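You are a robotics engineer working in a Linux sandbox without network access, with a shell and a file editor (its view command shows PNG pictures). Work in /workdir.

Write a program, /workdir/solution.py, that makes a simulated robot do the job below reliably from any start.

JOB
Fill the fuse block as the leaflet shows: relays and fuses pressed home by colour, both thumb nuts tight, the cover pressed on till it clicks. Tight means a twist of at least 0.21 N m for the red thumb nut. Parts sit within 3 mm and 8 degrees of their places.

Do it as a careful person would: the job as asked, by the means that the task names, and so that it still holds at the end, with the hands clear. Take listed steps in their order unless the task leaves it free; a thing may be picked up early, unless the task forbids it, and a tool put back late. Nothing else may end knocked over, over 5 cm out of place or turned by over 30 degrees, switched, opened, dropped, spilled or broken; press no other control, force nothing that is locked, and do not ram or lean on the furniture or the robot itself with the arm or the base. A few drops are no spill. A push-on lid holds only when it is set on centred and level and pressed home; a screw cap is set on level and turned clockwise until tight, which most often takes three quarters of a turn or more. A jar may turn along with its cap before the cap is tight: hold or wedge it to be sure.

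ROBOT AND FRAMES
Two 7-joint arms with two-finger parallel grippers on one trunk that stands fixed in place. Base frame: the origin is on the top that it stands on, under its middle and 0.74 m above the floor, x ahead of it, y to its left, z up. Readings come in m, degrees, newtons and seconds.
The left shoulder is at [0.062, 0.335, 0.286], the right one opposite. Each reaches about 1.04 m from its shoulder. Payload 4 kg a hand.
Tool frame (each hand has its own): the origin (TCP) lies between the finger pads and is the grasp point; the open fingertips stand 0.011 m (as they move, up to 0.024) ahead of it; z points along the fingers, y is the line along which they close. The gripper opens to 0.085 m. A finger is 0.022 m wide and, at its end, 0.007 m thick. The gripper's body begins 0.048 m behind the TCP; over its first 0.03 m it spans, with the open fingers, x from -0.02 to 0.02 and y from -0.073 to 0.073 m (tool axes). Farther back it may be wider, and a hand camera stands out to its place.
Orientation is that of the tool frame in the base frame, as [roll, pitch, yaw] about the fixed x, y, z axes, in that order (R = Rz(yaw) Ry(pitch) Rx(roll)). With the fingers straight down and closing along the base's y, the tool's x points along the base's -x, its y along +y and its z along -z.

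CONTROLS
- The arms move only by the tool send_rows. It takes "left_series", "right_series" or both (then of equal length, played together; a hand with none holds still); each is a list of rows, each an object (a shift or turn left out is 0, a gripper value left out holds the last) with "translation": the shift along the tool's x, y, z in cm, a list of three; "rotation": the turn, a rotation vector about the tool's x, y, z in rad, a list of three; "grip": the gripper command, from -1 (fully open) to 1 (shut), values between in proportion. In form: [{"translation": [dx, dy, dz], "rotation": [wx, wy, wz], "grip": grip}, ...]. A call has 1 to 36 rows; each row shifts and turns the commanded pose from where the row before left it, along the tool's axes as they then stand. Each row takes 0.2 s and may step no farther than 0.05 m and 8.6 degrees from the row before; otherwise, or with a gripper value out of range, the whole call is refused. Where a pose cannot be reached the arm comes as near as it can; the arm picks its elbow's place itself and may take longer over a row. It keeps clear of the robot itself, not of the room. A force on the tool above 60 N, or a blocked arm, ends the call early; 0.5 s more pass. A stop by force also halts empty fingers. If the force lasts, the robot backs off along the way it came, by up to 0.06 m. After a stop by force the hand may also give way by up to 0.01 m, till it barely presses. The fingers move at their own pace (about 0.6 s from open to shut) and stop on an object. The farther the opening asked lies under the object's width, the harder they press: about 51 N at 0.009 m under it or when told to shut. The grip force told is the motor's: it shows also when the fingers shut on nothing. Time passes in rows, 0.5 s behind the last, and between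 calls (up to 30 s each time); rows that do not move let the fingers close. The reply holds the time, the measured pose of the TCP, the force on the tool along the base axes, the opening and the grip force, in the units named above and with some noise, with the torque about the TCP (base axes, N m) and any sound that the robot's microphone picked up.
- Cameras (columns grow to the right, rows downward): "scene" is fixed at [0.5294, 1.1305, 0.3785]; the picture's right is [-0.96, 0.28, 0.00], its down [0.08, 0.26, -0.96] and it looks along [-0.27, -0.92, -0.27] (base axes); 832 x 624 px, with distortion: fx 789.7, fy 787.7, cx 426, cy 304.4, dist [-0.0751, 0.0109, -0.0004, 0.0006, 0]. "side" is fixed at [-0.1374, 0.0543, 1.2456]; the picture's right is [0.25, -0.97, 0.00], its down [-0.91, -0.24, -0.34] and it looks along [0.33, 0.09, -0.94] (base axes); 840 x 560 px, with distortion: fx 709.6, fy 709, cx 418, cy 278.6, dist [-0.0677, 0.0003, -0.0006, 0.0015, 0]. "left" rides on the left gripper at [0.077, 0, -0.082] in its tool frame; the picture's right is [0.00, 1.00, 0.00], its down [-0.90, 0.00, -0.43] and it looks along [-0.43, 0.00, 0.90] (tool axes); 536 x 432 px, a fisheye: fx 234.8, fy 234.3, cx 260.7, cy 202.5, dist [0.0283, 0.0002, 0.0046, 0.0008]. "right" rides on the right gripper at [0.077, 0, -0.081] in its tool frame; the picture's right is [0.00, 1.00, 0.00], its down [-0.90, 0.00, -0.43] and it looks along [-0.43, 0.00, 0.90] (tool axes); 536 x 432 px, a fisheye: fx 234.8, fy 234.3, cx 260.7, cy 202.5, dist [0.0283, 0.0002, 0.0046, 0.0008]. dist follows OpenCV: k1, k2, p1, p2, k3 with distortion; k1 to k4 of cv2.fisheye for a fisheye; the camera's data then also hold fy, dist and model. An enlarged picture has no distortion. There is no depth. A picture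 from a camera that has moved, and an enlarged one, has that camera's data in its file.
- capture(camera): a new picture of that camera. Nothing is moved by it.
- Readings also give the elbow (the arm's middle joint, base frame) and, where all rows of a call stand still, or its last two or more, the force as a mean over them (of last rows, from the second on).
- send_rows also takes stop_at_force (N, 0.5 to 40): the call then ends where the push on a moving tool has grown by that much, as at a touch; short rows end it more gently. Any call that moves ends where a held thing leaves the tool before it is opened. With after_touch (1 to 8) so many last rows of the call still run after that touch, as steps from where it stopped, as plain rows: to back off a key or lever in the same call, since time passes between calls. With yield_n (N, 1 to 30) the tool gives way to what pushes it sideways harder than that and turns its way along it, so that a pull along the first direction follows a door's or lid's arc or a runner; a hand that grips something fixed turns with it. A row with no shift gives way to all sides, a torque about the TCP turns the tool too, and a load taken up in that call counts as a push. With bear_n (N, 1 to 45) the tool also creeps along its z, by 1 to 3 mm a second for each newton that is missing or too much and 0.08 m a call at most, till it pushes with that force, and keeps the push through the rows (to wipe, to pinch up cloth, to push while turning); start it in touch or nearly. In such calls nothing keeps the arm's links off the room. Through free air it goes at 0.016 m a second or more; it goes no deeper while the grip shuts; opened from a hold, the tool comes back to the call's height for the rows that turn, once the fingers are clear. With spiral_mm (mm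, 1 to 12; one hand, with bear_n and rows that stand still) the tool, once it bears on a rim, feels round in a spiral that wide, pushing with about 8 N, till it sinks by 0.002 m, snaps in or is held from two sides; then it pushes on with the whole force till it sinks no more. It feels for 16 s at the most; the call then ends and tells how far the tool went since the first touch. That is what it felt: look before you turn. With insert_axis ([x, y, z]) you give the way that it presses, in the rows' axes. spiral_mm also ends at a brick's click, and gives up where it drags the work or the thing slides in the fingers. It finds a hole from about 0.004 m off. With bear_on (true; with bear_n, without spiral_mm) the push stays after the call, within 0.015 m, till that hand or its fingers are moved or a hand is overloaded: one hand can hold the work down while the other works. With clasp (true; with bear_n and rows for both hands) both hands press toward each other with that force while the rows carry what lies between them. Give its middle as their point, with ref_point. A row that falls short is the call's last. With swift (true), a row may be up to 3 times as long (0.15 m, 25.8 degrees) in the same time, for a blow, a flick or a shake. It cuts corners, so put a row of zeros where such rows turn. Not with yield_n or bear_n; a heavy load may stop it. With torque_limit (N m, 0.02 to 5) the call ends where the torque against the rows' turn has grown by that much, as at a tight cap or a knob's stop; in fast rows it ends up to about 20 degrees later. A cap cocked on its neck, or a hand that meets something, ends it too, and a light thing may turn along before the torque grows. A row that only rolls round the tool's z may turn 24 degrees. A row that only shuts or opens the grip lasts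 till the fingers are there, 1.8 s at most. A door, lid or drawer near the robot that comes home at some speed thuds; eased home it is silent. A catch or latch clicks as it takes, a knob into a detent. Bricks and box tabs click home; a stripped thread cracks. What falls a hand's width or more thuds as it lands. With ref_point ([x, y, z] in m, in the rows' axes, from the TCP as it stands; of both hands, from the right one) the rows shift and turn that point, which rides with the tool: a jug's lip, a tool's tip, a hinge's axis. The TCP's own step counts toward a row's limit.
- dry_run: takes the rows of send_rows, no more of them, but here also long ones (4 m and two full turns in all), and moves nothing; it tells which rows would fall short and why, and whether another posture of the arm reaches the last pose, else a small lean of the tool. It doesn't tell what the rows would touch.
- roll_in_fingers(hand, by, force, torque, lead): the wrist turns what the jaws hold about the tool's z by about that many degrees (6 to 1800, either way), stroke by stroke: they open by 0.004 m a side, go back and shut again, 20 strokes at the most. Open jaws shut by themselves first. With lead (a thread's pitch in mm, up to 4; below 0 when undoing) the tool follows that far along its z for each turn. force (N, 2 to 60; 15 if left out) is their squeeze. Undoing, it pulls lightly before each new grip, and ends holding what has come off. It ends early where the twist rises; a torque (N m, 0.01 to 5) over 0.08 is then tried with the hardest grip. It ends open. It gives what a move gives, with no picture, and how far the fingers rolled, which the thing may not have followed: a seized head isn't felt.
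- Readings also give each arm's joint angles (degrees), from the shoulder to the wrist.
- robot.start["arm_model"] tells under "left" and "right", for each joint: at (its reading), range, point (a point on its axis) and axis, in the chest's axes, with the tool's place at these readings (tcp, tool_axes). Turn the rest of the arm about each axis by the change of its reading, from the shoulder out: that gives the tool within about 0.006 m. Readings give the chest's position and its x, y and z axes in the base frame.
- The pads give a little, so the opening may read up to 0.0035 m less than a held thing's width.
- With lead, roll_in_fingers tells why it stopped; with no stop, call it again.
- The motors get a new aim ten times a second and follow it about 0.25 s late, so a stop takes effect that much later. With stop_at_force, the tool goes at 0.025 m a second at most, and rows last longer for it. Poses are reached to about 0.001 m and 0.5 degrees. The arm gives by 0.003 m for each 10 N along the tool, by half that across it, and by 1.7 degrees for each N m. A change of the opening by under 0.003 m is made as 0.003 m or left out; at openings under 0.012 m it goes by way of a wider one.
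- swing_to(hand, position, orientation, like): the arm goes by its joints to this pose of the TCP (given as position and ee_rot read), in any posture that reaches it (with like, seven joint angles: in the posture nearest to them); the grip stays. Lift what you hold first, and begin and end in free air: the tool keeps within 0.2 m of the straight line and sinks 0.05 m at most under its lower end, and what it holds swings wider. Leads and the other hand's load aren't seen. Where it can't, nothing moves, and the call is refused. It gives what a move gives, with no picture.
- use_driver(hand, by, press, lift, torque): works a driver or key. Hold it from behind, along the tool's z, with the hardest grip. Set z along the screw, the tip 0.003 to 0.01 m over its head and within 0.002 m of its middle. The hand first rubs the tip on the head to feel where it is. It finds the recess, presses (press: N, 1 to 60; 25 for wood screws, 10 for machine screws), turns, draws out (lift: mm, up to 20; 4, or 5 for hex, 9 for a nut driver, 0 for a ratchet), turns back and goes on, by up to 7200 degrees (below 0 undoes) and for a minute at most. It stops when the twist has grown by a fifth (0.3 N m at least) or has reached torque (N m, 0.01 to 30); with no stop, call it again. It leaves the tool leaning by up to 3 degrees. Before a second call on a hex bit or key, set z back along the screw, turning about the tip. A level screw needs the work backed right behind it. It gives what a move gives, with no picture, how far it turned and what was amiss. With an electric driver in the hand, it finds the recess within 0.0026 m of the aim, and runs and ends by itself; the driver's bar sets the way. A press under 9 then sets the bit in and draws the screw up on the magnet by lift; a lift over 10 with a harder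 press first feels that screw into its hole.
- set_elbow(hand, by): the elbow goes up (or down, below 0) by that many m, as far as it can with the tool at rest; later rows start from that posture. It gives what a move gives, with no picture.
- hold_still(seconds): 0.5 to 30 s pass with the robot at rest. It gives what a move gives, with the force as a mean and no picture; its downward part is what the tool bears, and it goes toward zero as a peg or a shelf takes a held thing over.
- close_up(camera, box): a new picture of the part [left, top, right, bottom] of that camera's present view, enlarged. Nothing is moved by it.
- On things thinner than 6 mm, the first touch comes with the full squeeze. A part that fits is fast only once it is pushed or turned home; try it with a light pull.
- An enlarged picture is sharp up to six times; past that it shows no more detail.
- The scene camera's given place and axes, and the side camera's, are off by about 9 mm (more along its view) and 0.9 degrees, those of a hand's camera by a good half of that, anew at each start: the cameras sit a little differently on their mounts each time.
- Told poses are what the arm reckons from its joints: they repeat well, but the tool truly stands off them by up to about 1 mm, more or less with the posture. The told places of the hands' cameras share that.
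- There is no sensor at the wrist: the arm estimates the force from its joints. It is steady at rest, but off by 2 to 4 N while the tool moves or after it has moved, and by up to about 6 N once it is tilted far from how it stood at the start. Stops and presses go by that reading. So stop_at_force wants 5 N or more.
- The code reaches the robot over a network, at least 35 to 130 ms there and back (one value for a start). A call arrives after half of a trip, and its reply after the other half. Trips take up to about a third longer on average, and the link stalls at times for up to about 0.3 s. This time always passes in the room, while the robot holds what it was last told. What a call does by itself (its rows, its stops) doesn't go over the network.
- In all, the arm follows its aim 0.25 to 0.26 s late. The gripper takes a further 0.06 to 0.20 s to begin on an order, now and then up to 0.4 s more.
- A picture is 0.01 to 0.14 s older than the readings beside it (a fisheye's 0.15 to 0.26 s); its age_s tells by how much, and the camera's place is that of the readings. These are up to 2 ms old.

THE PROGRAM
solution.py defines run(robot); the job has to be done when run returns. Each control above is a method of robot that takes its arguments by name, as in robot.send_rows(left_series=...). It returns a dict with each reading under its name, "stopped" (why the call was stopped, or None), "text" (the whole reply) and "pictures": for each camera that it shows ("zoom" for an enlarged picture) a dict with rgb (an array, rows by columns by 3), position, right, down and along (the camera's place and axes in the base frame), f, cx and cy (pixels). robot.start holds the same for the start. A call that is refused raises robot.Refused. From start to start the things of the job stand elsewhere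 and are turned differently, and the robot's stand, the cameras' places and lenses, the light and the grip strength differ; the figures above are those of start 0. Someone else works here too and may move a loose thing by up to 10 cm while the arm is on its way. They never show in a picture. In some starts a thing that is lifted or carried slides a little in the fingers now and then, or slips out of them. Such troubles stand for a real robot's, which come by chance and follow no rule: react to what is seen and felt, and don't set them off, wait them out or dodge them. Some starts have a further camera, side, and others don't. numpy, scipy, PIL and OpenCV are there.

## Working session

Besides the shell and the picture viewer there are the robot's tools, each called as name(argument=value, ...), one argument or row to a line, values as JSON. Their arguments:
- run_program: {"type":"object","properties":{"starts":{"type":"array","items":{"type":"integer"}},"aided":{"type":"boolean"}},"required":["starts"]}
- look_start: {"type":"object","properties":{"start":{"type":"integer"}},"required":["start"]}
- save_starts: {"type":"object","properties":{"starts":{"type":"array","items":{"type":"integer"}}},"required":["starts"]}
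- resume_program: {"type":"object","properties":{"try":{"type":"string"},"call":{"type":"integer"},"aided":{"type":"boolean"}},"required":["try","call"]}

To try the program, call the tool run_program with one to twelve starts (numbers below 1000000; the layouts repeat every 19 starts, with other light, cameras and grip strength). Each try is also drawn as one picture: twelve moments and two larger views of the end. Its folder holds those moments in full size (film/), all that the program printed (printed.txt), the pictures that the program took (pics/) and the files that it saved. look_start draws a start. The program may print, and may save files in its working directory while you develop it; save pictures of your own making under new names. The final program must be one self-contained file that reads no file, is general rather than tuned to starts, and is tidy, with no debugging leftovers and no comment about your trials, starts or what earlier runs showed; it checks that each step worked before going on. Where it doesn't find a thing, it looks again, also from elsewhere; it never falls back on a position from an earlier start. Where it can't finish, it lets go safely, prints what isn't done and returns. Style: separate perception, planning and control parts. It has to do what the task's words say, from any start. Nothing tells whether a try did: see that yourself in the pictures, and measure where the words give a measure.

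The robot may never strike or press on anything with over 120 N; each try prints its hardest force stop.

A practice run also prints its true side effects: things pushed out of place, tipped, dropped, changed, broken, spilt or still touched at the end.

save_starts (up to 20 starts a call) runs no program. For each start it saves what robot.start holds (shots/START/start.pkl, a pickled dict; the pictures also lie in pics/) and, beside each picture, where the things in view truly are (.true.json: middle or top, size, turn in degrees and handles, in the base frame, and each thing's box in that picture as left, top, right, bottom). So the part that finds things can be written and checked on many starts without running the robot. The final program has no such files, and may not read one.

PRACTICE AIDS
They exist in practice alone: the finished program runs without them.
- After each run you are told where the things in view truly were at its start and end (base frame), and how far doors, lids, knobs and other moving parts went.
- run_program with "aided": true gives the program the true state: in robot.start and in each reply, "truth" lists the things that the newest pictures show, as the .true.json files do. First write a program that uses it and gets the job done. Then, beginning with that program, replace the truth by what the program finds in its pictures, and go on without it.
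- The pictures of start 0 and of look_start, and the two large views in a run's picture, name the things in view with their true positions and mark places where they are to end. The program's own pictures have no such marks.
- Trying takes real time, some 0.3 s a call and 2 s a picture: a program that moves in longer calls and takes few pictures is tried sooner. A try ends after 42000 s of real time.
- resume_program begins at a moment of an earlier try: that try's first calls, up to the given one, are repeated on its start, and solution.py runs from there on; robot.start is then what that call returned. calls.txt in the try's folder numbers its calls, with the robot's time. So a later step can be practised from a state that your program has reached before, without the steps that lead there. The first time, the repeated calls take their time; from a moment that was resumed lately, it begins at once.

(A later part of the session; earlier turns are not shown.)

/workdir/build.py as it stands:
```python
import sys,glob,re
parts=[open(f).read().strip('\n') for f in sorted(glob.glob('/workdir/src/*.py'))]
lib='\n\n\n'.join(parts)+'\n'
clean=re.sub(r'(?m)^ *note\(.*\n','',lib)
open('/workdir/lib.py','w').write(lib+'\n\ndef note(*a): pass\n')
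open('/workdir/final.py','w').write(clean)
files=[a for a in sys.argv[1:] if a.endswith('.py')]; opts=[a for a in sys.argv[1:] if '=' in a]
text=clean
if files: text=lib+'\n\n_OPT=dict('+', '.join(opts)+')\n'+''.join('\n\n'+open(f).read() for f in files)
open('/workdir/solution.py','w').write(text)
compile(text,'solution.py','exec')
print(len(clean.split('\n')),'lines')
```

```bash
cd /workdir && cat src/60_control.py src/70_survey.py
```

```text
# ======================================================================================
# Control: one arm with its gripper and camera
# ======================================================================================

class Link:
    """The robot and its newest readings."""

    def __init__(self, robot):
        self.robot = robot
        self.reading = robot.start
        self.clicks = 0     # how many snaps and clicks have been heard
        self.busy = None    # the arm that moved last

    def act(self, control, **arguments):
        try:
            self.reading = getattr(self.robot, control)(**arguments)
        except self.robot.Refused as refusal:
            raise Refusal(f'{control} was refused: {refusal}') from None
        self.clicks += bool(re.search(r'heard:.*(snap|click)', self.reading['text']))
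        return self.reading


class Arm:
    """One arm. It keeps track of the pose that it was last told, from which rows count."""
    WIDE_OPEN = 0.085

    def __init__(self, link, side):
        start = link.robot.start
        chest = frame(start['chest position'], np.array(start['chest axes']).T)
        self.link, self.side, self.partner = link, side, None
        self.outward = 1 if side == 'left' else -1
        self.chain = Chain(start['arm_model'][side], chest)
        self.aim = self.pose
        self.mount, self.gains = NOMINAL_MOUNT, np.ones(3)
        self.block = None       # the block's pose as this arm reckons it
        self.load = None        # the part in the fingers, with its pose in the tool's frame
        self.load_width = 0.0

    def read(self, name):
        return self.link.reading[f'{self.side}_{name}']

    @property
    def pose(self):
        axes = Rotation.from_euler('xyz', self.read('ee_rot'), degrees=True).as_matrix()
        return frame(self.read('position'), axes)

    @property
    def joints(self):
        return np.array(self.read('joint angles'))

    @property
    def opening(self):
        return self.read('opening')

    @property
    def holding(self):
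        return self.load is not None and self.opening > 2 * MM

    @property
    def load_grip(self):
        return Grip(invert(self.load.pose), self.load_width)

    @property
    def load_in_place(self):
        return replace(self.load, pose=self.pose @ self.load.pose)

    def bodies(self, pose):
        """The hand and what it holds, with the tool at a pose."""
        held = [(self.load.kind.shape, pose @ self.load.pose)] if self.load else []
        return [(hand_shape(self.opening), pose), *held]

    def rows_for(self, poses):
        moves = [invert(a) @ b for a, b in zip([self.aim] + poses, poses)]
        return [{'translation': (move[:3, 3] * 100).tolist(),
                 'rotation': rotation_of(move).tolist()} for move in moves]

    def send(self, poses, opening=None, **options):
        """Aim the tool at the poses in turn; returns why it was stopped, or None."""
        rows = self.rows_for(poses)
        if opening is not None:
            rows[0]['grip'] = float(np.clip(1 - 2 * opening / self.WIDE_OPEN, -1, 1))
        self.link.busy = self
        stopped = self.link.act('send_rows', **{f'{self.side}_series': rows}, **options)['stopped']
        self.aim = self.pose if stopped else poses[-1]
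        return stopped

    def follow(self, poses, **options):
        """Move the tool through the poses, as far as it gets; returns why it was stopped, or None."""
        for first in range(0, len(poses), 36):
            if stopped := self.send(poses[first:first + 36], **options):
                return stopped
            distance, angle = gap_between(self.aim, self.pose)
            if distance > 4 * MM or angle > 2:
                self.relax()
        return None

    def relax(self):
        """Aim at where the tool is, which ends any push."""
        self.swing(Stance(self, self.pose, self.joints, 0))

    def slide(self, goal, stride=0.04, rest=0, **options):
        """Go straight to a pose that has to be reached."""
        stopped = self.follow(straight(self.aim, goal, stride) + [goal] * rest, **options)
        if stopped or self.aim is not goal and gap_between(self.aim, goal)[0] > MM:
            raise Setback(f'the {self.side} hand did not get through: {stopped or "it fell short"}')

    def withdraw(self, direction, distance):
        """Draw the hand back, slowly at first, and come to rest."""
        clear, back = (frame(length * direction) @ self.aim for length in (15 * MM, max(distance, 20 * MM)))
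        self.follow(straight(self.aim, clear, 6 * MM) + straight(clear, back, 0.02) + [back] * 2)

    @contextlib.contextmanager
    def reaching_in(self, way_out):
        """Whatever happens meanwhile, the hand comes back afterwards in a direction."""
        start = self.aim
        try:
            yield
        finally:
            self.withdraw(way_out, (start - self.aim)[:3, 3] @ way_out)

    def bear(self, force, seconds, **options):
        """Creep straight down until something bears a light force, and leave off again."""
        self.send([self.aim] * round(seconds / 0.2), bear_n=force, insert_axis=(-self.aim[2, :3]).tolist(), **options)
        self.relax()

    def press(self, forces):
        """Push straight down with each force in turn, until something clicks or the tool swerves.

        The arm gives sideways as well as upwards, so it aims against both. Returns how far the
        tool has sunk since the first push.
        """
        start, joints, clicks, heights = self.aim, self.joints, self.link.clicks, []
        for force in forces:
            aim = self.chain.sag(joints, -force * UP) @ shift(z=(self.pose - start)[2, 3]) @ start
            self.send(straight(self.aim, aim, 4 * MM) + [aim] * 2)
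            heights.append(self.pose[2, 3])
            note('   press', force, ((self.pose - start)[:3, 3] / MM).round(1), self.read('force'))
            if self.link.clicks > clicks or np.linalg.norm((self.pose - start)[:2, 3]) > 2.5 * MM:
                break
        self.relax()
        return heights[0] - heights[-1]

    def roll(self, degrees, torque, lead):
        """Turn what is between the jaws, stroke by stroke; tells whether the twist rose to the torque."""
        reply = self.link.act('roll_in_fingers', hand=self.side, by=degrees, force=15, torque=torque, lead=lead)
        self.relax()
        return 'rose to the torque' in reply['text']

    def grip(self, opening):
        self.send([self.aim], opening)

    def settle(self):
        """Stand still until a picture no longer lags behind the readings."""
        self.follow([self.aim] * 2)

    def swing(self, goal):
        self.link.busy = self
        angles = Rotation.from_matrix(goal.pose[:3, :3]).as_euler('xyz', degrees=True)
        stopped = self.link.act('swing_to', hand=self.side, position=goal.pose[:3, 3].tolist(),
                                orientation=angles.tolist(), like=goal.joints.tolist())['stopped']
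        self.aim = self.pose if stopped else goal.pose
        if stopped:
            raise Setback(f'the {self.side} arm was stopped: {stopped}')

    def view_of(self, picture):
        view = View(picture, self.pose, self.mount, self.opening, self.gains)
        view.hands.append((hand_shape(self.partner.opening), self.partner.pose))
        return view

    def wide_view(self):
        return self.view_of(self.link.robot.capture(camera=self.side)['pictures'][self.side])

    def close_view(self, target, width):
        """An enlarged picture, about that wide at the target."""
        whole = self.view_of(self.link.robot.start['pictures'][self.side])
        half = max(whole.focal[0] * np.arctan(width / 2 / np.linalg.norm(target - whole.eye)), 24)
        middle = np.clip(whole.project(target), half, whole.size - 1 - half)
        window = np.r_[middle - half, middle + half].round().astype(int).tolist()
        return self.view_of(self.link.robot.close_up(camera=self.side, box=window)['pictures']['zoom'])
# ======================================================================================
# Control: moving about and looking
# ======================================================================================

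class Mover:
    """Takes the arms to their stances, and the idle one out of the way."""

    def __init__(self, arms, scene):
        self.arms, self.router = arms, Router(scene)

    @staticmethod
    def home(arm):
        return stance(arm, downward([0.3, 0.66 * arm.outward, 0.36], 30 * arm.outward))

    def go(self, goal, alone=True):
        """Swing to a stance; the other arm makes way where it has to, unless it has to stay."""
        if goal is None:
            raise Setback('a pose is out of reach')
        if goal.travel < 0.5 or self.travel(goal, 5 if alone else 40):
            return
        for making_way in ([goal.arm.partner], [goal.arm, goal.arm.partner]) if alone else ():
            for arm in making_way:
                self.park(arm)
            if self.travel(goal, 40):
                return
        raise Setback(f'the {goal.arm.side} arm finds no free way')

    def travel(self, goal, detours):
        """Tells whether the arm got to its goal, by one of the first so many ways."""
        for refusals in range(1 + detours // 15):
            route = next(itertools.islice(self.router.routes(goal, detours), refusals, None), None)
            if route is None:
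                break
            with contextlib.suppress(Refusal):
                for leg in route:
                    goal.arm.swing(leg)
                return True
        return False

    def park(self, arm):
        if self.home(arm).travel > 10:
            self.travel(self.home(arm), 40)

    def look(self, target, distance, width, arms=None, cost=None):
        """A close view of the target by one of the arms whose hands are empty."""
        arms = arms or [arm for arm in self.arms if not arm.load]
        for option in itertools.islice(self.router.viewpoints(arms, target, distance, cost), 4):
            try:
                self.go(option)
            except Setback:
                continue
            option.arm.settle()
            return option.arm.close_view(target, width)
        raise Setback(f'no camera gets a view of {np.round(target, 2)}')


class Surveyor:
    """Keeps the scene up to date by looking."""
    TILE = 0.19
    UNSEEN = (Shape([box(900, 2200, 0, 230, 600)], 50), UPRIGHT)    # all that may stand on the bench

    def __init__(self, arms, scene, mover):
        self.arms, self.scene, self.mover = arms, scene, mover
        self.feet = list(scene.fixtures)
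        self.distances = itertools.cycle((0.35, 0.42, 0.3))

    def begin(self):
        """Find the block, how each camera sits on its hand, and then all else."""
        scene = self.scene
        scene.fixtures, scene.loose = [*self.feet, self.UNSEEN], []
        views = self.overview()
        for block, _ in spot_block(views):
            scene.fixtures, scene.block, scene.tray = list(self.feet), block, None
            scene.tray = spot_tray(views, scene.bodies())[0][0]
            scene.fixtures.append((LEAFLET, spot_leaflet(views, scene.bodies())[0][0]))
            scene.fixtures += spot_clutter(views, scene.bodies())
            if self.calibrate():
                self.find_tray(views)
                self.find_cover(views)
                small_parts_known = lambda: all(kind is COVER for kind, _ in scene.lacking())
                return self.search(between(scene.tray, scene.block, 0.25)[:3, 3], small_parts_known)
        raise Setback('the fuse block is not to be seen')

    def overview(self):
        """Wide views of the whole bench, each time from a little elsewhere."""
        views, ahead = [], next(self.distances)
        for arm in self.arms[::-1]:
            own = []
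            for side in (0.6, 0.36, 0.12):
                self.mover.go(stance(arm, downward([ahead, side * arm.outward, 0.42], 0)))
                arm.settle()
                own.append(arm.wide_view())
            arm.gains = white_balance(own)
            for view in own:
                view.gains = arm.gains
            views += own
        self.scene.bench = Overhead(views, 0.0)
        return views

    def calibrate(self):
        """Learn from the block's slots just where it is and how the cameras sit; tells whether they were there."""
        cameras = list(itertools.takewhile(bool, map(self.sight_slots, self.arms)))
        poses = len(cameras) == len(self.arms) and calibrate(cameras, self.scene.block)
        if poses:
            for arm, (mount, block) in zip(self.arms, poses):
                arm.mount, arm.block = mount, block
            self.scene.block = between(*(arm.block for arm in self.arms), 0.5)
        return bool(poses)

    def sight_slots(self, arm):
        """Four views of the block from different sides, with their slots; None if these are not there."""
        sightings, tools = [], []
        for along in itertools.cycle((-0.06, 0.035)):
            target = carry(self.scene.block, [along, -0.045, SLOT_LEVEL])
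            view = self.mover.look(target, 0.21, 0.25, [arm], unlike(tools))
            slots, pixels = match_slots(view, self.scene.block, 30 * MM, 7)
            tools.append(view.tool)
            if len(slots) >= 12:
                sightings.append((view, slots, pixels))
            if len(sightings) == 4:
                return sightings
            if len(tools) - len(sightings) > 2:
                return None

    def locate(self, shape, pose, width):
        """A large thing's pose from a close look at where it seems to be, and that view; or no pose."""
        view = self.mover.look(carry(pose, shape.middle), 0.3, width)
        pose = fit_pose(shape, pose, [view], (10, 10, 0.3, 0.2, 0.2, 5), reaches=(10, 6, 3, 2, 1))
        return pose if agreement(shape, pose, [view]).quality > 0.55 else None, view

    def find_tray(self, views):
        self.scene.tray, last = None, self.scene.tray
        candidates = spot_tray(views, self.scene.bodies(loose=False))
        for self.scene.tray, _ in candidates:
            pose, view = self.locate(TRAY, self.scene.tray, 0.33)
            if pose is not None:
                self.scene.tray = pose
                return self.take_in(view)
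        self.scene.tray = candidates[0][0]

    def find_cover(self, views):
        self.scene.loose = [part for part in self.scene.loose if part.kind is not COVER]
        for guess, _ in spot_cover(views, self.scene.bodies(loose=False)):
            pose, view = self.locate(COVER.shape, guess, 0.36)
            if pose is not None:
                return self.scene.loose.append(Part(COVER, 'black', pose, 1.0, [view]))

    def check_tray(self):
        """Look whether the tray still stands where it did; if not, find it and its parts anew."""
        last = self.scene.tray
        pose, _ = self.locate(TRAY, last, 0.33)
        if pose is None or gap_between(pose, last)[0] > 4 * MM:
            self.scene.loose = [part for part in self.scene.loose if room([part.body], [(TRAY, last)]) > 2 * MM]
            self.find_tray(self.overview())

    def find(self, seat, near):
        """Tells whether a part for the seat is known, if need be after looking for one."""
        if not self.scene.loose_for(seat):
            self.check_tray()
            if seat.kind is COVER:
                self.find_cover(self.overview())
            else:
                self.search(near, lambda: self.scene.loose_for(seat))
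        return bool(self.scene.loose_for(seat))

    def look_again(self, part):
        """Check on a loose part from another side than it was last seen from."""
        cost = unlike([view.tool for view in part.views])
        self.take_in(self.mover.look(part.middle, 0.2, max(0.15, 3 * part.kind.shape.radius), cost=cost), part)

    def take_in(self, view, wanted=None, thorough=False):
        """Drop the parts that a close view shows to be gone, and add the new ones in it."""
        scene = self.scene
        scene.loose = [part for part in scene.loose if refit(part, view, scene, part is wanted) is not False]
        if wanted in scene.loose and wanted.kind is not COVER and Palette(view).colour_of(wanted) not in (None, wanted.colour):
            scene.loose.remove(wanted)
        scene.loose += PartFinder(view, scene, [*scene.loose, *scene.fitted.values()]).search(thorough)

    def search(self, centre, enough):
        """Look the bench over, outwards from a point and in ever wider rounds, until enough is found."""
        looked = []
        for radius, offset in itertools.product((0.42, 0.8), (0, 0.5)):
            grid = centre[:2] + self.TILE * (np.argwhere(np.ones((9, 9))) - 4 + offset)
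            tiles = [tile for tile in np.maximum(grid[grid[:, 0] > -0.07], [0.08, -np.inf])
                     if np.linalg.norm(tile - centre[:2]) < radius and self.scene.bench.near(tile) and tuple(tile) not in looked]
            last = centre[:2]
            while tiles and not enough():
                last = tiles.pop(np.argmin([np.linalg.norm(tile - last) + np.linalg.norm(tile - centre[:2]) for tile in tiles]))
                looked.append(tuple(last))
                with contextlib.suppress(Setback):
                    self.take_in(self.mover.look(np.r_[last, 0.01], 0.35, 0.26), thorough=offset > 0)


def unlike(tools):
    """A cost for views with the hand turned as it was before."""
    return lambda pose, sight: sum(12 * max(0, 1 - gap_between(pose, tool)[1] / 80) for tool in tools)
```

```bash
cd /workdir && cat src/40_kin.py src/42_route.py src/39_scene.py dev/plan.py; cat dev/rec.py
```

```text
# ======================================================================================
# Planning: the arms' postures
# ======================================================================================

class Chain:
    """One arm as a chain of seven joint axes. Joint angles are in degrees."""
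    JOINT_GIVE = np.array([1, 1, 1, 1, 2, 2, 2]) * 0.053    # degrees for each N m
    TOOL_GIVE = np.array([0.17, 0.17, 0.35]) * MM           # for each N, along the tool's axes

    def __init__(self, model, chest):
        self.at = np.array(model['at'])
        self.low, self.high = np.array(model['range']).T
        self.points = carry(chest, model['point'])
        self.axes = unit(np.array(model['axis']) @ chest[:3, :3].T)
        tool_axes = Rotation.from_matrix(np.array(model['tool_axes']).T).as_matrix()
        self.tool = chest @ frame(model['tcp'], tool_axes)
        self.crosses = [np.cross(np.eye(3), axis) for axis in self.axes]
        self.stretched, points, axes = self.forward(np.zeros(7))
        self.signs = np.sign(axes[range(7), [2, 1, 2, 1, 2, 1, 2]])
        self.shoulder = np.r_[points[0, :2], points[1, 2]]
        self.links = np.diff([*points[1::2, 2], self.stretched[2, 3]])

    def forward(self, joints):
        """The tool's pose, and a point and the axis of each joint."""
        axes_now, origin = np.eye(3), np.zeros(3)
        points, axes = np.empty((7, 3)), np.empty((7, 3))
        for i, angle in enumerate(np.radians(joints - self.at)):
            cross = self.crosses[i]
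            points[i], axes[i] = axes_now @ self.points[i] + origin, axes_now @ self.axes[i]
            axes_now = axes_now @ (np.eye(3) + np.sin(angle) * cross
                                   + (1 - np.cos(angle)) * cross @ cross)
            origin = points[i] - axes_now @ self.points[i]
        return frame(origin, axes_now) @ self.tool, points, axes

    def rough_postures(self, pose, swivel):
        """The postures of an arm without side offsets, for a given third joint angle."""
        upper, fore, hand = self.links
        wrist = pose[:3, 3] - pose[:3, 2] * hand - self.shoulder
        bend = (wrist @ wrist - upper ** 2 - fore ** 2) / (2 * upper * fore)
        if abs(bend) > 1:
            return []
        elbow = np.arccos(bend)
        a, b, c = carry(turn('z', swivel), [fore * np.sin(elbow), 0, upper + fore * bend])
        if abs(wrist[2]) > np.hypot(a, c):
            return []
        lift = np.arccos(wrist[2] / np.hypot(a, c)) - np.arctan2(a, c)
        pan = np.arctan2(wrist[1], wrist[0]) - np.arctan2(b, a * np.cos(lift) + c * np.sin(lift))
        pan, lift, elbow = np.degrees([pan, lift, elbow])
        forearm = turn('z', pan) @ turn('y', lift) @ turn('z', swivel) @ turn('y', elbow)
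        rest = forearm[:3, :3].T @ pose[:3, :3] @ self.stretched[:3, :3].T
        roll, pitch, spin = np.degrees([np.arctan2(rest[1, 2], rest[0, 2]),
                                        np.arccos(np.clip(rest[2, 2], -1, 1)),
                                        np.arctan2(rest[2, 1], -rest[2, 0])])
        return [(np.array([pan, lift, swivel, elbow, *wrist_joints]) * self.signs + 180) % 360 - 180
                for wrist_joints in ((roll, pitch, spin), (roll + 180, -pitch, spin + 180))]

    def polish(self, joints, pose):
        """The nearby posture that reaches the pose exactly, or None."""
        for _ in range(6):
            now, points, axes = self.forward(joints)
            error = np.r_[pose[:3, 3] - now[:3, 3], now[:3, :3] @ rotation_of(invert(now) @ pose)]
            if np.abs(error).max() < 3e-4:
                return joints
            jacobian = np.vstack([np.cross(axes, now[:3, 3] - points).T, axes.T])
            joints = joints + np.degrees(
                jacobian.T @ np.linalg.solve(jacobian @ jacobian.T + 1e-5 * np.eye(6), error))
        return None

    def strain(self, joints):
        """How awkward a posture is: near a joint's end or a singularity, twisted or far across."""
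        room = np.minimum(joints - self.low, self.high - joints)
        if room.min() < 3:
            return np.inf
        return (np.sum(np.maximum(0, 16 - room) ** 2) / 20 + abs(joints[2]) / 12
                + max(0, 25 - abs(joints[5])) / 5 + max(0, 30 - joints[3]) / 5
                + 4 * (joints[5] < 0) + max(0, joints[0] - 60) / 6)

    def posture(self, pose):
        """The easiest posture for a tool pose and its strain; (None, inf) out of reach."""
        found = []
        for swivels in ((0,), (-20, 20, -40, 40, -60, 60)):
            found += [q for swivel in swivels for q in self.rough_postures(pose, swivel)]
            found.sort(key=self.strain)
            if not found or self.strain(found[0]) < 2:
                break
        joints = self.polish(found[0], pose) if found else None
        if joints is None or self.strain(joints) == np.inf:
            return None, np.inf
        return joints, self.strain(joints)

    def sag(self, joints, force):
        """How a force on the fingertips moves the tool, as a motion in the base frame."""
        tool, points, axes = self.forward(joints)
        torques = np.cross(axes, carry(tool, [0, 0, 0.03]) - points) @ force
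        bent = self.forward(joints + self.JOINT_GIVE * torques)[0]
        return bent @ frame(self.TOOL_GIVE * (force @ tool[:3, :3])) @ invert(tool)

    def spine(self, joints):
        """Points along the arm from its shoulder to its gripper."""
        tool, points, _ = self.forward(joints)
        corners = [*points[1::2], carry(tool, [0, 0, -0.14])]
        return np.vstack([np.linspace(a, b, 9) for a, b in zip(corners, corners[1:])])
# ======================================================================================
# Planning: room to move, routes and places to look from
# ======================================================================================

def room(moving, bodies, enough=0.03):
    """The least distance from some bodies to others, but no more than enough."""
    least = enough
    for pair in itertools.product(moving, bodies):
        (first, first_pose), (second, second_pose) = pair
        apart = np.linalg.norm(carry(first_pose, first.middle) - carry(second_pose, second.middle))
        if apart > first.radius + second.radius + least:
            continue
        for (shape, pose), (other, other_pose) in (pair, pair[::-1]):
            points = carry(invert(other_pose) @ pose, shape.skeleton)
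            near = np.all((points > other.bounds[0] - least) & (points < other.bounds[1] + least), 1)
            if near.any():
                least = min(least, other.distances(points[near]).min())
    return least


def lowest(bodies):
    return min(carry(pose, shape.corners)[:, 2].min() for shape, pose in bodies)


def tipped(heading, lean):
    """The turn that tips fingers which point down towards a heading."""
    return turn('z', heading) @ turn('y', -lean) @ turn('z', -heading)


@dataclass
class Stance:
    """A tool pose with the posture that one arm takes for it."""
    arm: 'Arm'
    pose: np.ndarray
    joints: np.ndarray
    strain: float

    @property
    def travel(self):
        return np.abs(self.joints - self.arm.joints).max()


def stance(arm, pose):
    joints, strain = arm.chain.posture(pose)
    return None if joints is None else Stance(arm, pose, joints, strain)


def arms_apart(first, first_joints, second, second_joints):
    """The least distance between the middle lines of two arms, up to their wrists."""
    a, b = first.chain.spine(first_joints), second.chain.spine(second_joints)
    return np.linalg.norm(a[:, None] - b, axis=2).min()


class Router:
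    """Finds ways for one arm between the things, and places from which it sees them."""
    MARGIN = 22 * MM

    def __init__(self, scene):
        self.scene = scene

    def room_at(self, arm, pose, joints, heed_partner=True):
        bodies, partner = self.scene.bodies(), arm.partner
        least = lowest(arm.bodies(pose))
        if heed_partner:
            bodies = bodies + partner.bodies(partner.pose)
            least = min(least, arms_apart(arm, joints, partner, partner.joints) - 0.1)
        return min(least, room(arm.bodies(pose), bodies))

    def routes(self, goal, detours):
        """The free ones among the first so many ways to a goal, as lists of stances to swing through."""
        arm = goal.arm
        ends = Stance(arm, arm.pose, arm.joints, 0), goal
        rooms = [self.room_at(arm, end.pose, end.joints) for end in ends]

        def is_free(joints):
            pose = arm.chain.forward(joints)[0]
            margins = [least - 0.3 * abs(least) + 0.05 * gap_between(pose, end.pose)[0] for least, end in zip(rooms, ends)]
            return self.room_at(arm, pose, joints) >= min(self.MARGIN, *margins)

        for detour in itertools.islice(self.detours(*ends), detours if rooms[1] > 2 * MM else 0):
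            pieces = list(itertools.pairwise([ends[0], *detour, goal]))
            if all(detour) and all(is_free(joints) for a, b in pieces for joints in steps(a.joints, b.joints, 3)):
                yield [leg for a, b in pieces for leg in self.legs(a, b)]

    @staticmethod
    def detours(start, goal):
        """Lists of stances to go by, from none to far-fetched ones; None stands for one out of reach."""
        arm, chance = goal.arm, np.random.default_rng(0)

        def raised(pose, height):
            return stance(arm, shift(z=max(height - pose[2, 3], 0.03)) @ pose)

        yield []
        for height in (0.22, 0.34):
            yield [raised(between(start.pose, goal.pose, 0.5), height)]
            yield [raised(start.pose, height)]
            yield [raised(goal.pose, height)]
            yield [raised(start.pose, height), raised(goal.pose, height)]
        while True:
            spot = chance.uniform([0.25, -0.1, 0.2], [0.55, 0.6, 0.5]) * [1, arm.outward, 1]
            aside = stance(arm, downward(spot, chance.uniform(-120, 120)))
            yield [aside]
            yield [stance(arm, backed(start.pose, 0.08)), aside, stance(arm, backed(goal.pose, 0.08))]

    @staticmethod
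    def legs(start, end):
        """Split a swing until the tool stays near the straight line in each piece."""
        chain = end.arm.chain
        joints = (start.joints + end.joints) / 2
        middle = Stance(end.arm, chain.forward(joints)[0], joints, 0)
        ends = np.array([start.pose[:3, 3], end.pose[:3, 3]])
        if np.linalg.norm(middle.pose[:3, 3] - ends.mean(0)) < 0.12 and middle.pose[2, 3] > ends[:, 2].min() - 0.03:
            return [end]
        return Router.legs(start, middle) + Router.legs(middle, end)

    def viewpoints(self, arms, target, distance, cost=None):
        """Stances from which a camera sees the target from that far, the handiest first."""
        options = []
        for arm, yaw, lean, slant in itertools.product(arms, range(0, 360, 30), (0, 18, -18, 36), (20, 0)):
            away = target - arm.chain.shoulder
            pose = tipped(np.degrees(np.arctan2(away[1], away[0])), lean) @ downward((0, 0, 0), yaw)
            sight = (pose @ turn('y', -slant))[:3, 2]
            pose[:3, 3] = target - distance * sight - carry(pose, NOMINAL_MOUNT[:3, 3])
            option = stance(arm, pose)
            if option and option.strain < 9:
                total = option.strain + option.travel / 40 + 8 * (1 + sight[2]) + (cost(pose, sight) if cost else 0)
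                options.append((total, len(options), option))
        for _, _, option in sorted(options):
            eye = carry(option.pose, NOMINAL_MOUNT[:3, 3])
            if (lowest(option.arm.bodies(option.pose)) > 0.09
                    and self.room_at(option.arm, option.pose, option.joints, False) >= self.MARGIN
                    and not hidden(target[None] + 0.02 * UP, eye, self.scene.fixtures).any()):
                yield option


def steps(start, end, stride):
    """Evenly spaced postures after start, up to end."""
    return np.linspace(start, end, int(np.abs(end - start).max() // stride) + 2)[1:]
# ======================================================================================
# Perception: what is known to be where
# ======================================================================================

@dataclass
class Scene:
    fixtures: list                                  # the robot's own feet, the leaflet and clutter
    block: np.ndarray = None
    tray: np.ndarray = None
    loose: list = field(default_factory=list)       # the cover too
    fitted: dict = field(default_factory=dict)      # parts by their seats
    bench: Overhead = None

    def bodies(self, without=None, loose=True):
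        large = [(shape, pose) for shape, pose in ((BLOCK, self.block), (TRAY, self.tray)) if pose is not None]
        parts = [*self.fitted.values(), *(self.loose if loose else ())]
        return self.fixtures + large + [part.body for part in parts if part is not without]

    def loose_for(self, seat):
        return [part for part in self.loose if part.kind is seat.kind and part.colour == seat.colour]

    def lacking(self):
        """The kinds and colours of which fewer parts are known than the empty seats need."""
        needed = Counter((seat.kind, seat.colour) for seat in SEATS if seat not in self.fitted)
        return needed - Counter((part.kind, part.colour) for part in self.loose)

    def free_spots(self, radius):
        """Places on the bare bench with room around a thing of that radius, the most central first."""
        space = self.bench.clearances(self.bodies(), bench_edge=True)
        cells = np.argwhere(space[::12, ::12] > radius + 25 * MM) * 12
        spots = self.bench.place(cells)
        return spots[np.argsort(np.linalg.norm(spots - [0.3, 0], axis=1) - np.minimum(space[tuple(cells.T)], radius + 0.05))]
from dv import *
import sys,time,os,types
from multiprocessing import Pool
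class FakeRobot:
    Refused=RuntimeError
    def __init__(s,n): s.start=pickle.load(open(f'shots/{n}/start.pkl','rb'))
KINDS={k.name:k for k in LOOSE_KINDS+(COVER,)}
def world(n):
    d=pickle.load(open(f'scenes/{n}.pkl','rb')); link=Link(FakeRobot(n)); L=Arm(link,'left'); R=Arm(link,'right'); L.partner,R.partner=R,L
    sc=Scene([(TRUNK,np.eye(4))]+[(ARM_BASE,shift(*a.chain.shoulder[:2])) for a in (L,R)]+[(LEAFLET,d['leaf'])]+d['clutter'],d['block'],d['tray'])
    sc.loose=[Part(KINDS[k],c,p) for k,c,p in d['parts']]; sc.bench=Overhead.__new__(Overhead); sc.bench.bench=np.zeros((400,880),bool); sc.bench.bench[20:330,280:760]=True
    return L,R,sc
def job(n):
    L,R,sc=world(n); P=Planner([L,R],sc); out=[]; T=time.time()
    for seat in SEATS:
        t0=time.time()
        try:
            p=P.pick_for(seat)
            if p is None: raise Setback()
            pass; lean=np.degrees(np.arccos(min(1,-p.pose[2,2])))
            c=P.useful_pick(sc.loose_for(seat),P.fitting_ways(seat))[1] if '-c' in sys.argv else 0
            s=f"{seat.kind.name[:2]}:{p.arm.side[0].upper()}{p.purpose[0]}"+(f"/{lean:.0f}" if lean>3 else '')+(f"(c{c:.0f})" if c>16 else '')
            if p.purpose=='pass':
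                m,g=P.meeting(p.arm,p.grip,P.fitting_ways(seat)[p.arm.partner]); s+=f"m{g.cost:.0f}"
            if p.purpose in('move','drag'): s+=str(p.part.middle[:2].round(2))
            if p.purpose=='drag': s+=str(P.drag_way(p)[0][:2].round(2))
            sc.loose.remove(p.part)
        except Setback as e: s=f'[{seat.colour} {seat.kind.name} NONE {[q.middle[:2].round(2) for q in sc.loose_for(seat)]}]'
        if time.time()-t0>6: s+=f'<{time.time()-t0:.0f}s>'
        out.append(s); sc.fitted[seat]=Part(seat.kind,seat.colour,sc.block@seat.pose)
    print(n,' '.join(out),'%.0fs'%(time.time()-T),flush=True)
if __name__=='__main__':
    ns=[int(a) for a in sys.argv[1:] if a.isdigit()] or sorted(int(f[7:-4]) for f in glob.glob('scenes/*.pkl'))
    with Pool(2) as P: P.map(job,ns,1)
import pickle as _pk, time as _tm, traceback as _tb, sys as _sys, builtins as _bi, glob as _gl
_REC=[]; _LOG=open('log.txt','w'); _J=[None]; _N=[0]; _SN={}; _P=[0]; _TR=[None]; _T0=_tm.time()
np.set_printoptions(precision=3,suppress=True,linewidth=200)
class _Abort(Exception): pass
def note(*a):
    t=_J[0].link.reading['t'] if _J[0] else 0
    _LOG.write(f'#{_N[0]} t{t:.0f} v{len(_REC)} '+' '.join(str(x.round(1) if isinstance(x,np.ndarray) and np.abs(x).max()>0.0 and a[0] in('measure_load',) else x) for x in a).replace('\n',' | ')+'\n'); _LOG.flush()
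def print(*a):
    note('PRINT',*a); _P[0]+=1
    _bi.print(*a)
    if _P[0]>_OPT.get('setbacks',12): raise _Abort('too many setbacks')
def _stack(): return [f.name for f in _tb.extract_stack()][-12:-2]
def _pt(p): return (p.kind.name,p.colour,p.pose.copy(),p.quality)
def _state():
    sc=_J[0].scene
    return dict(block=sc.block,tray=sc.tray,fixtures=[(None,p) if s in(TRUNK,ARM_BASE,LEAFLET) else ((s.low,s.high),p) for s,p in sc.fixtures],loose=[_pt(p) for p in sc.loose],fitted={SEATS.index(s):_pt(p) for s,p in sc.fitted.items()},
      loads={a.side:(_pt(a.load),a.load_width) for a in _J[0].arms if a.load})
_KEEP=('overview','calibrate','locate','search','approach','take_up','hand_over','take_over','inspect','set_down','line_up','look_at','check_tray','find_cover')
class _Spy:
    def __init__(s,r,start): s._r=r; s.start=start; s.Refused=r.Refused
    def __getattr__(s,n):
        def f(**k):
            _N[0]+=1; r=getattr(s._r,n)(**k)
            if r.get('pictures') and 'truth' in r: _TR[0]=r['truth']
            return r
        return f
_view_of=Arm.view_of
def _rec_view_of(self,pic):
    v=_view_of(self,pic)
    if pic is not self.link.robot.start['pictures'][self.side]:
        meta={k:x for k,x in pic.items() if k!='rgb'}; st=_stack()
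        _REC.append(dict(tag='wide' if 'overview' in st else '/'.join(n for n in st if n in _KEEP),meta=meta,png=cv2.imencode('.jpg',pic['rgb'],[cv2.IMWRITE_JPEG_QUALITY,98,cv2.IMWRITE_JPEG_SAMPLING_FACTOR,cv2.IMWRITE_JPEG_SAMPLING_FACTOR_444])[1],tool=self.pose,opening=self.opening,side=self.side,joints=self.joints,t=self.link.reading['t'],
            partner=(self.partner.opening,self.partner.pose),state=_state(),truth=_TR[0]))
    return v
Arm.view_of=_rec_view_of
def _err(part,axes=np.eye(3)):
    T=_TR[0]
    if not T or part.kind in(NUT,COVER): return ''
    T=T['things'] if isinstance(T,dict) else T
    c=carry(part.pose,np.mean(part.kind.shape.bounds,0)); T=[t for t in T if 'centre' in t]
    if not T: return ''
    t=min(T,key=lambda t:np.linalg.norm(c-t['centre']))
    return 'err %s tilt %s/%.0f'%(((c-t['centre'])@axes/MM).round(1),t.get('tilt'),np.degrees(np.arccos(np.clip(part.pose[2,2],-1,1))))
_act=Link.act
def _rec_act(self,control,**k):
    r=_act(self,control,**k)
    extra=[l for l in r['text'].split('\n') if l.strip() and not re.match(r'(t:|left_|right_|chest|(left|right) joints allow|stops so far)',l)]
    if extra or 'bear_n' in k:
        side=k.get('hand') or ('left' if 'left_series' in k else 'right')
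        note('   ',control,side,*[f'{a}={b}' for a,b in k.items() if a in('bear_n','spiral_mm','stop_at_force')],'F',r[side+'_force'],'w',r[side+'_opening'],*extra)
    if r['t']>_OPT.get('tmax',3500): _OPT['tmax']=1e9; raise _Abort('too long')
    return r
Link.act=_rec_act
def _wrap(cls,name,show):
    f=getattr(cls,name)
    def _w(self,*a,**k):
        t0=_tm.process_time(); r=f(self,*a,**k); s=show(r,self,*a)
        if s: note(name,s,'cpu %.1f'%(_tm.process_time()-t0) if _tm.process_time()-t0>2 else '')
        return r
    setattr(cls,name,_w)
_wrap(Planner,'pick_for',lambda p,_,seat:p and f'== {seat}: {p.arm.side} {p.purpose} at {p.part.middle} q{p.part.quality:.2f} up {p.part.pose[2,2]:.2f} lean {np.degrees(np.arccos(min(1,-p.pose[2,2]))):.0f} gripcost {p.grip.cost:.1f}')
_wrap(Planner,'resting_place',lambda p,*a:f'{p.part.middle}')
_wrap(Surveyor,'calibrate',lambda ok,s:f'{ok} '+' '.join(str(a.block[:2,3]/MM)+' %.2f'%heading_of(a.block) for a in s.arms if ok))
_wrap(Surveyor,'begin',lambda _,s:f'{len(s.scene.loose)} {[(k.name,c) for k,c in s.scene.lacking()]}')
_ml=measure_load
def measure_load(arm,*a):
    r=_ml(arm,*a); e=_err(arm.load_in_place,arm.pose[:3,:3])
    if e: note('      held',e)
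    return r
_fill=Job.fill
def _rec_fill(self,seat):
    i=SEATS.index(seat)
    if i>_OPT.get('until',99): raise _Abort('until')
    _SN[_N[0]]=dict(seat=i,state=_state(),aims={a.side:a.aim for a in self.arms},busy=self.link.busy.side)
    note('snapshot seat',i,'real %.0f'%(_tm.time()-_T0))
    return _fill(self,seat)
Job.fill=_rec_fill
def _restore(J,d,call):
    K={k.name:k for k in LOOSE_KINDS+(COVER,)}; mk=lambda t:Part(K[t[0]],t[1],t[2],t[3]); sn=d['snaps'].get(call) or dict(state=d['_st'],aims={a.side:a.pose for a in J.arms},busy='left',seat=0); st=sn['state']; sc=J.scene
    sc.fixtures=[([TRUNK,ARM_BASE,ARM_BASE,LEAFLET][k] if b is None else Shape([box(*(b[1]-b[0])[:2]/MM,b[0][2]/MM,b[1][2]/MM)],10),p) for k,(b,p) in enumerate(st['fixtures'])]
    sc.block,sc.tray,sc.loose,sc.fitted=st['block'],st['tray'],[mk(p) for p in st['loose']],{SEATS[k]:mk(p) for k,p in st['fitted'].items()}
    sc.bench=Overhead.__new__(Overhead); sc.bench.bench=sc.bench.seen=d['bench']
    for a in J.arms:
        a.mount,a.block,a.gains,a.aim=d['mounts'][a.side],d['blocks'][a.side],d['gains'][a.side],sn['aims'][a.side]
        if a.side in st['loads']: a.load,a.load_width=mk(st['loads'][a.side][0]),st['loads'][a.side][1]
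        if a.side==sn['busy']: J.link.busy=a
    if 'recal' in _OPT:
        for a in J.arms: a.mount,a.block=_pk.load(open('/tmp/newcal.pkl','rb'))['015_start21',a.side]
    J.surveyor.begin=lambda:None
    f=J.fill; J.fill=lambda seat:f(seat) if SEATS.index(seat)>=sn['seat'] else None
    _N[0]=call
def run(robot):
    start=robot.start; d=None
    if 'resume' in _OPT:
        d=_pk.load(open(_gl.glob('/workdir/runs/%s*/rec.pkl'%_OPT['resume'][0])[0],'rb'))
        if len(_OPT['resume'])>2: d['_st']=d['views'][_OPT['resume'][2]]['state']
        del d['views']
        start={**d['start'],**{k:v for k,v in start.items() if k!='pictures'},'arm_model':d['start']['arm_model']}
    J=_J[0]=Job(_Spy(robot,start))
    if d: _restore(J,d,_OPT['resume'][1])
    try: (globals().get('_test') or Job.do)(J)
    except _Abort as e: note('ABORT',e); _bi.print('ABORT',e)
    except Exception: note('CRASH',_tb.format_exc()); _bi.print(_tb.format_exc()[-900:])
    finally:
        note('END real %.0f cpu %.0f'%(_tm.time()-_T0,_tm.process_time()))
        _pk.dump(dict(views=_REC,mounts={a.side:a.mount for a in J.arms},blocks={a.side:a.block for a in J.arms},gains={a.side:a.gains for a in J.arms},end=_state(),snaps=_SN,
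            bench=J.scene.bench.bench if J.scene.bench else None,start={k:v for k,v in start.items() if k!='truth'}),open('rec.pkl','wb'))
```

```bash
cd /workdir && python build.py && time ./py dev/plan.py 9 -c; grep -n "snapshot" runs/027_start66/log.txt | tail -12; ls scenes; ls runs | tail -30
```

```text
2509 lines
9 ma:Lf/20(c39) th:Rf(c37)<24s> th:Lp(c44)m1<20s> re:Lp(c38)m0<19s> re:Lp(c38)m0<24s> re:Lp(c38)m0<15s> re:Lp(c39)m0<11s> re:Lp(c39)m0<13s> ma:Rf(c34) ma:Lp(c39)m0<10s> ma:Rf/10(c35) ma:Rf(c32) bl:Lm(cinf)[ 0.13 -0.08]<15s> bl:Rf/40(c35) bl:Rf/20(c36) bl:Lf/40(c48)<12s> bl:Rm(cinf)[0.2  0.08]<11s> bl:Rf(c39) co:Lf/30(c37) 200s
195:#607 t1543 v124 snapshot seat 11 real 1393
207:#629 t1576 v128 snapshot seat 12 real 1422
221:#699 t1699 v140 snapshot seat 12 real 1523
235:#769 t1804 v152 snapshot seat 12 real 1608
249:#838 t1908 v164 snapshot seat 12 real 1694
263:#911 t2036 v176 snapshot seat 12 real 1788
277:#981 t2154 v188 snapshot seat 12 real 1873
289:#1043 t2246 v199 snapshot seat 13 real 1947
303:#1110 t2344 v211 snapshot seat 13 real 2025
317:#1183 t2468 v223 snapshot seat 13 real 2121
331:#1256 t2583 v235 snapshot seat 13 real 2210
345:#1326 t2686 v247 snapshot seat 13 real 2291
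0.pkl
10.pkl
11.pkl
12.pkl
2.pkl
3.pkl
4.pkl
5.pkl
6.pkl
7.pkl
8.pkl
9.pkl
012_start21
012_start22
012_start23
012_start24
012_start25
012_start26
012_start27
012_start28
012_start29
012_start30
012_start31
013_start25
014_start21
015_start21
016_start21
017_start21
018_start21
019_start21
020_start21
021_start21
022_start39
022_start51
023_start39
024_start39
025_start39
026_start39
027_start57
027_start65
027_start66
027_start67
real	3m20.823s
user	3m20.548s
sys	0m0.211s
```

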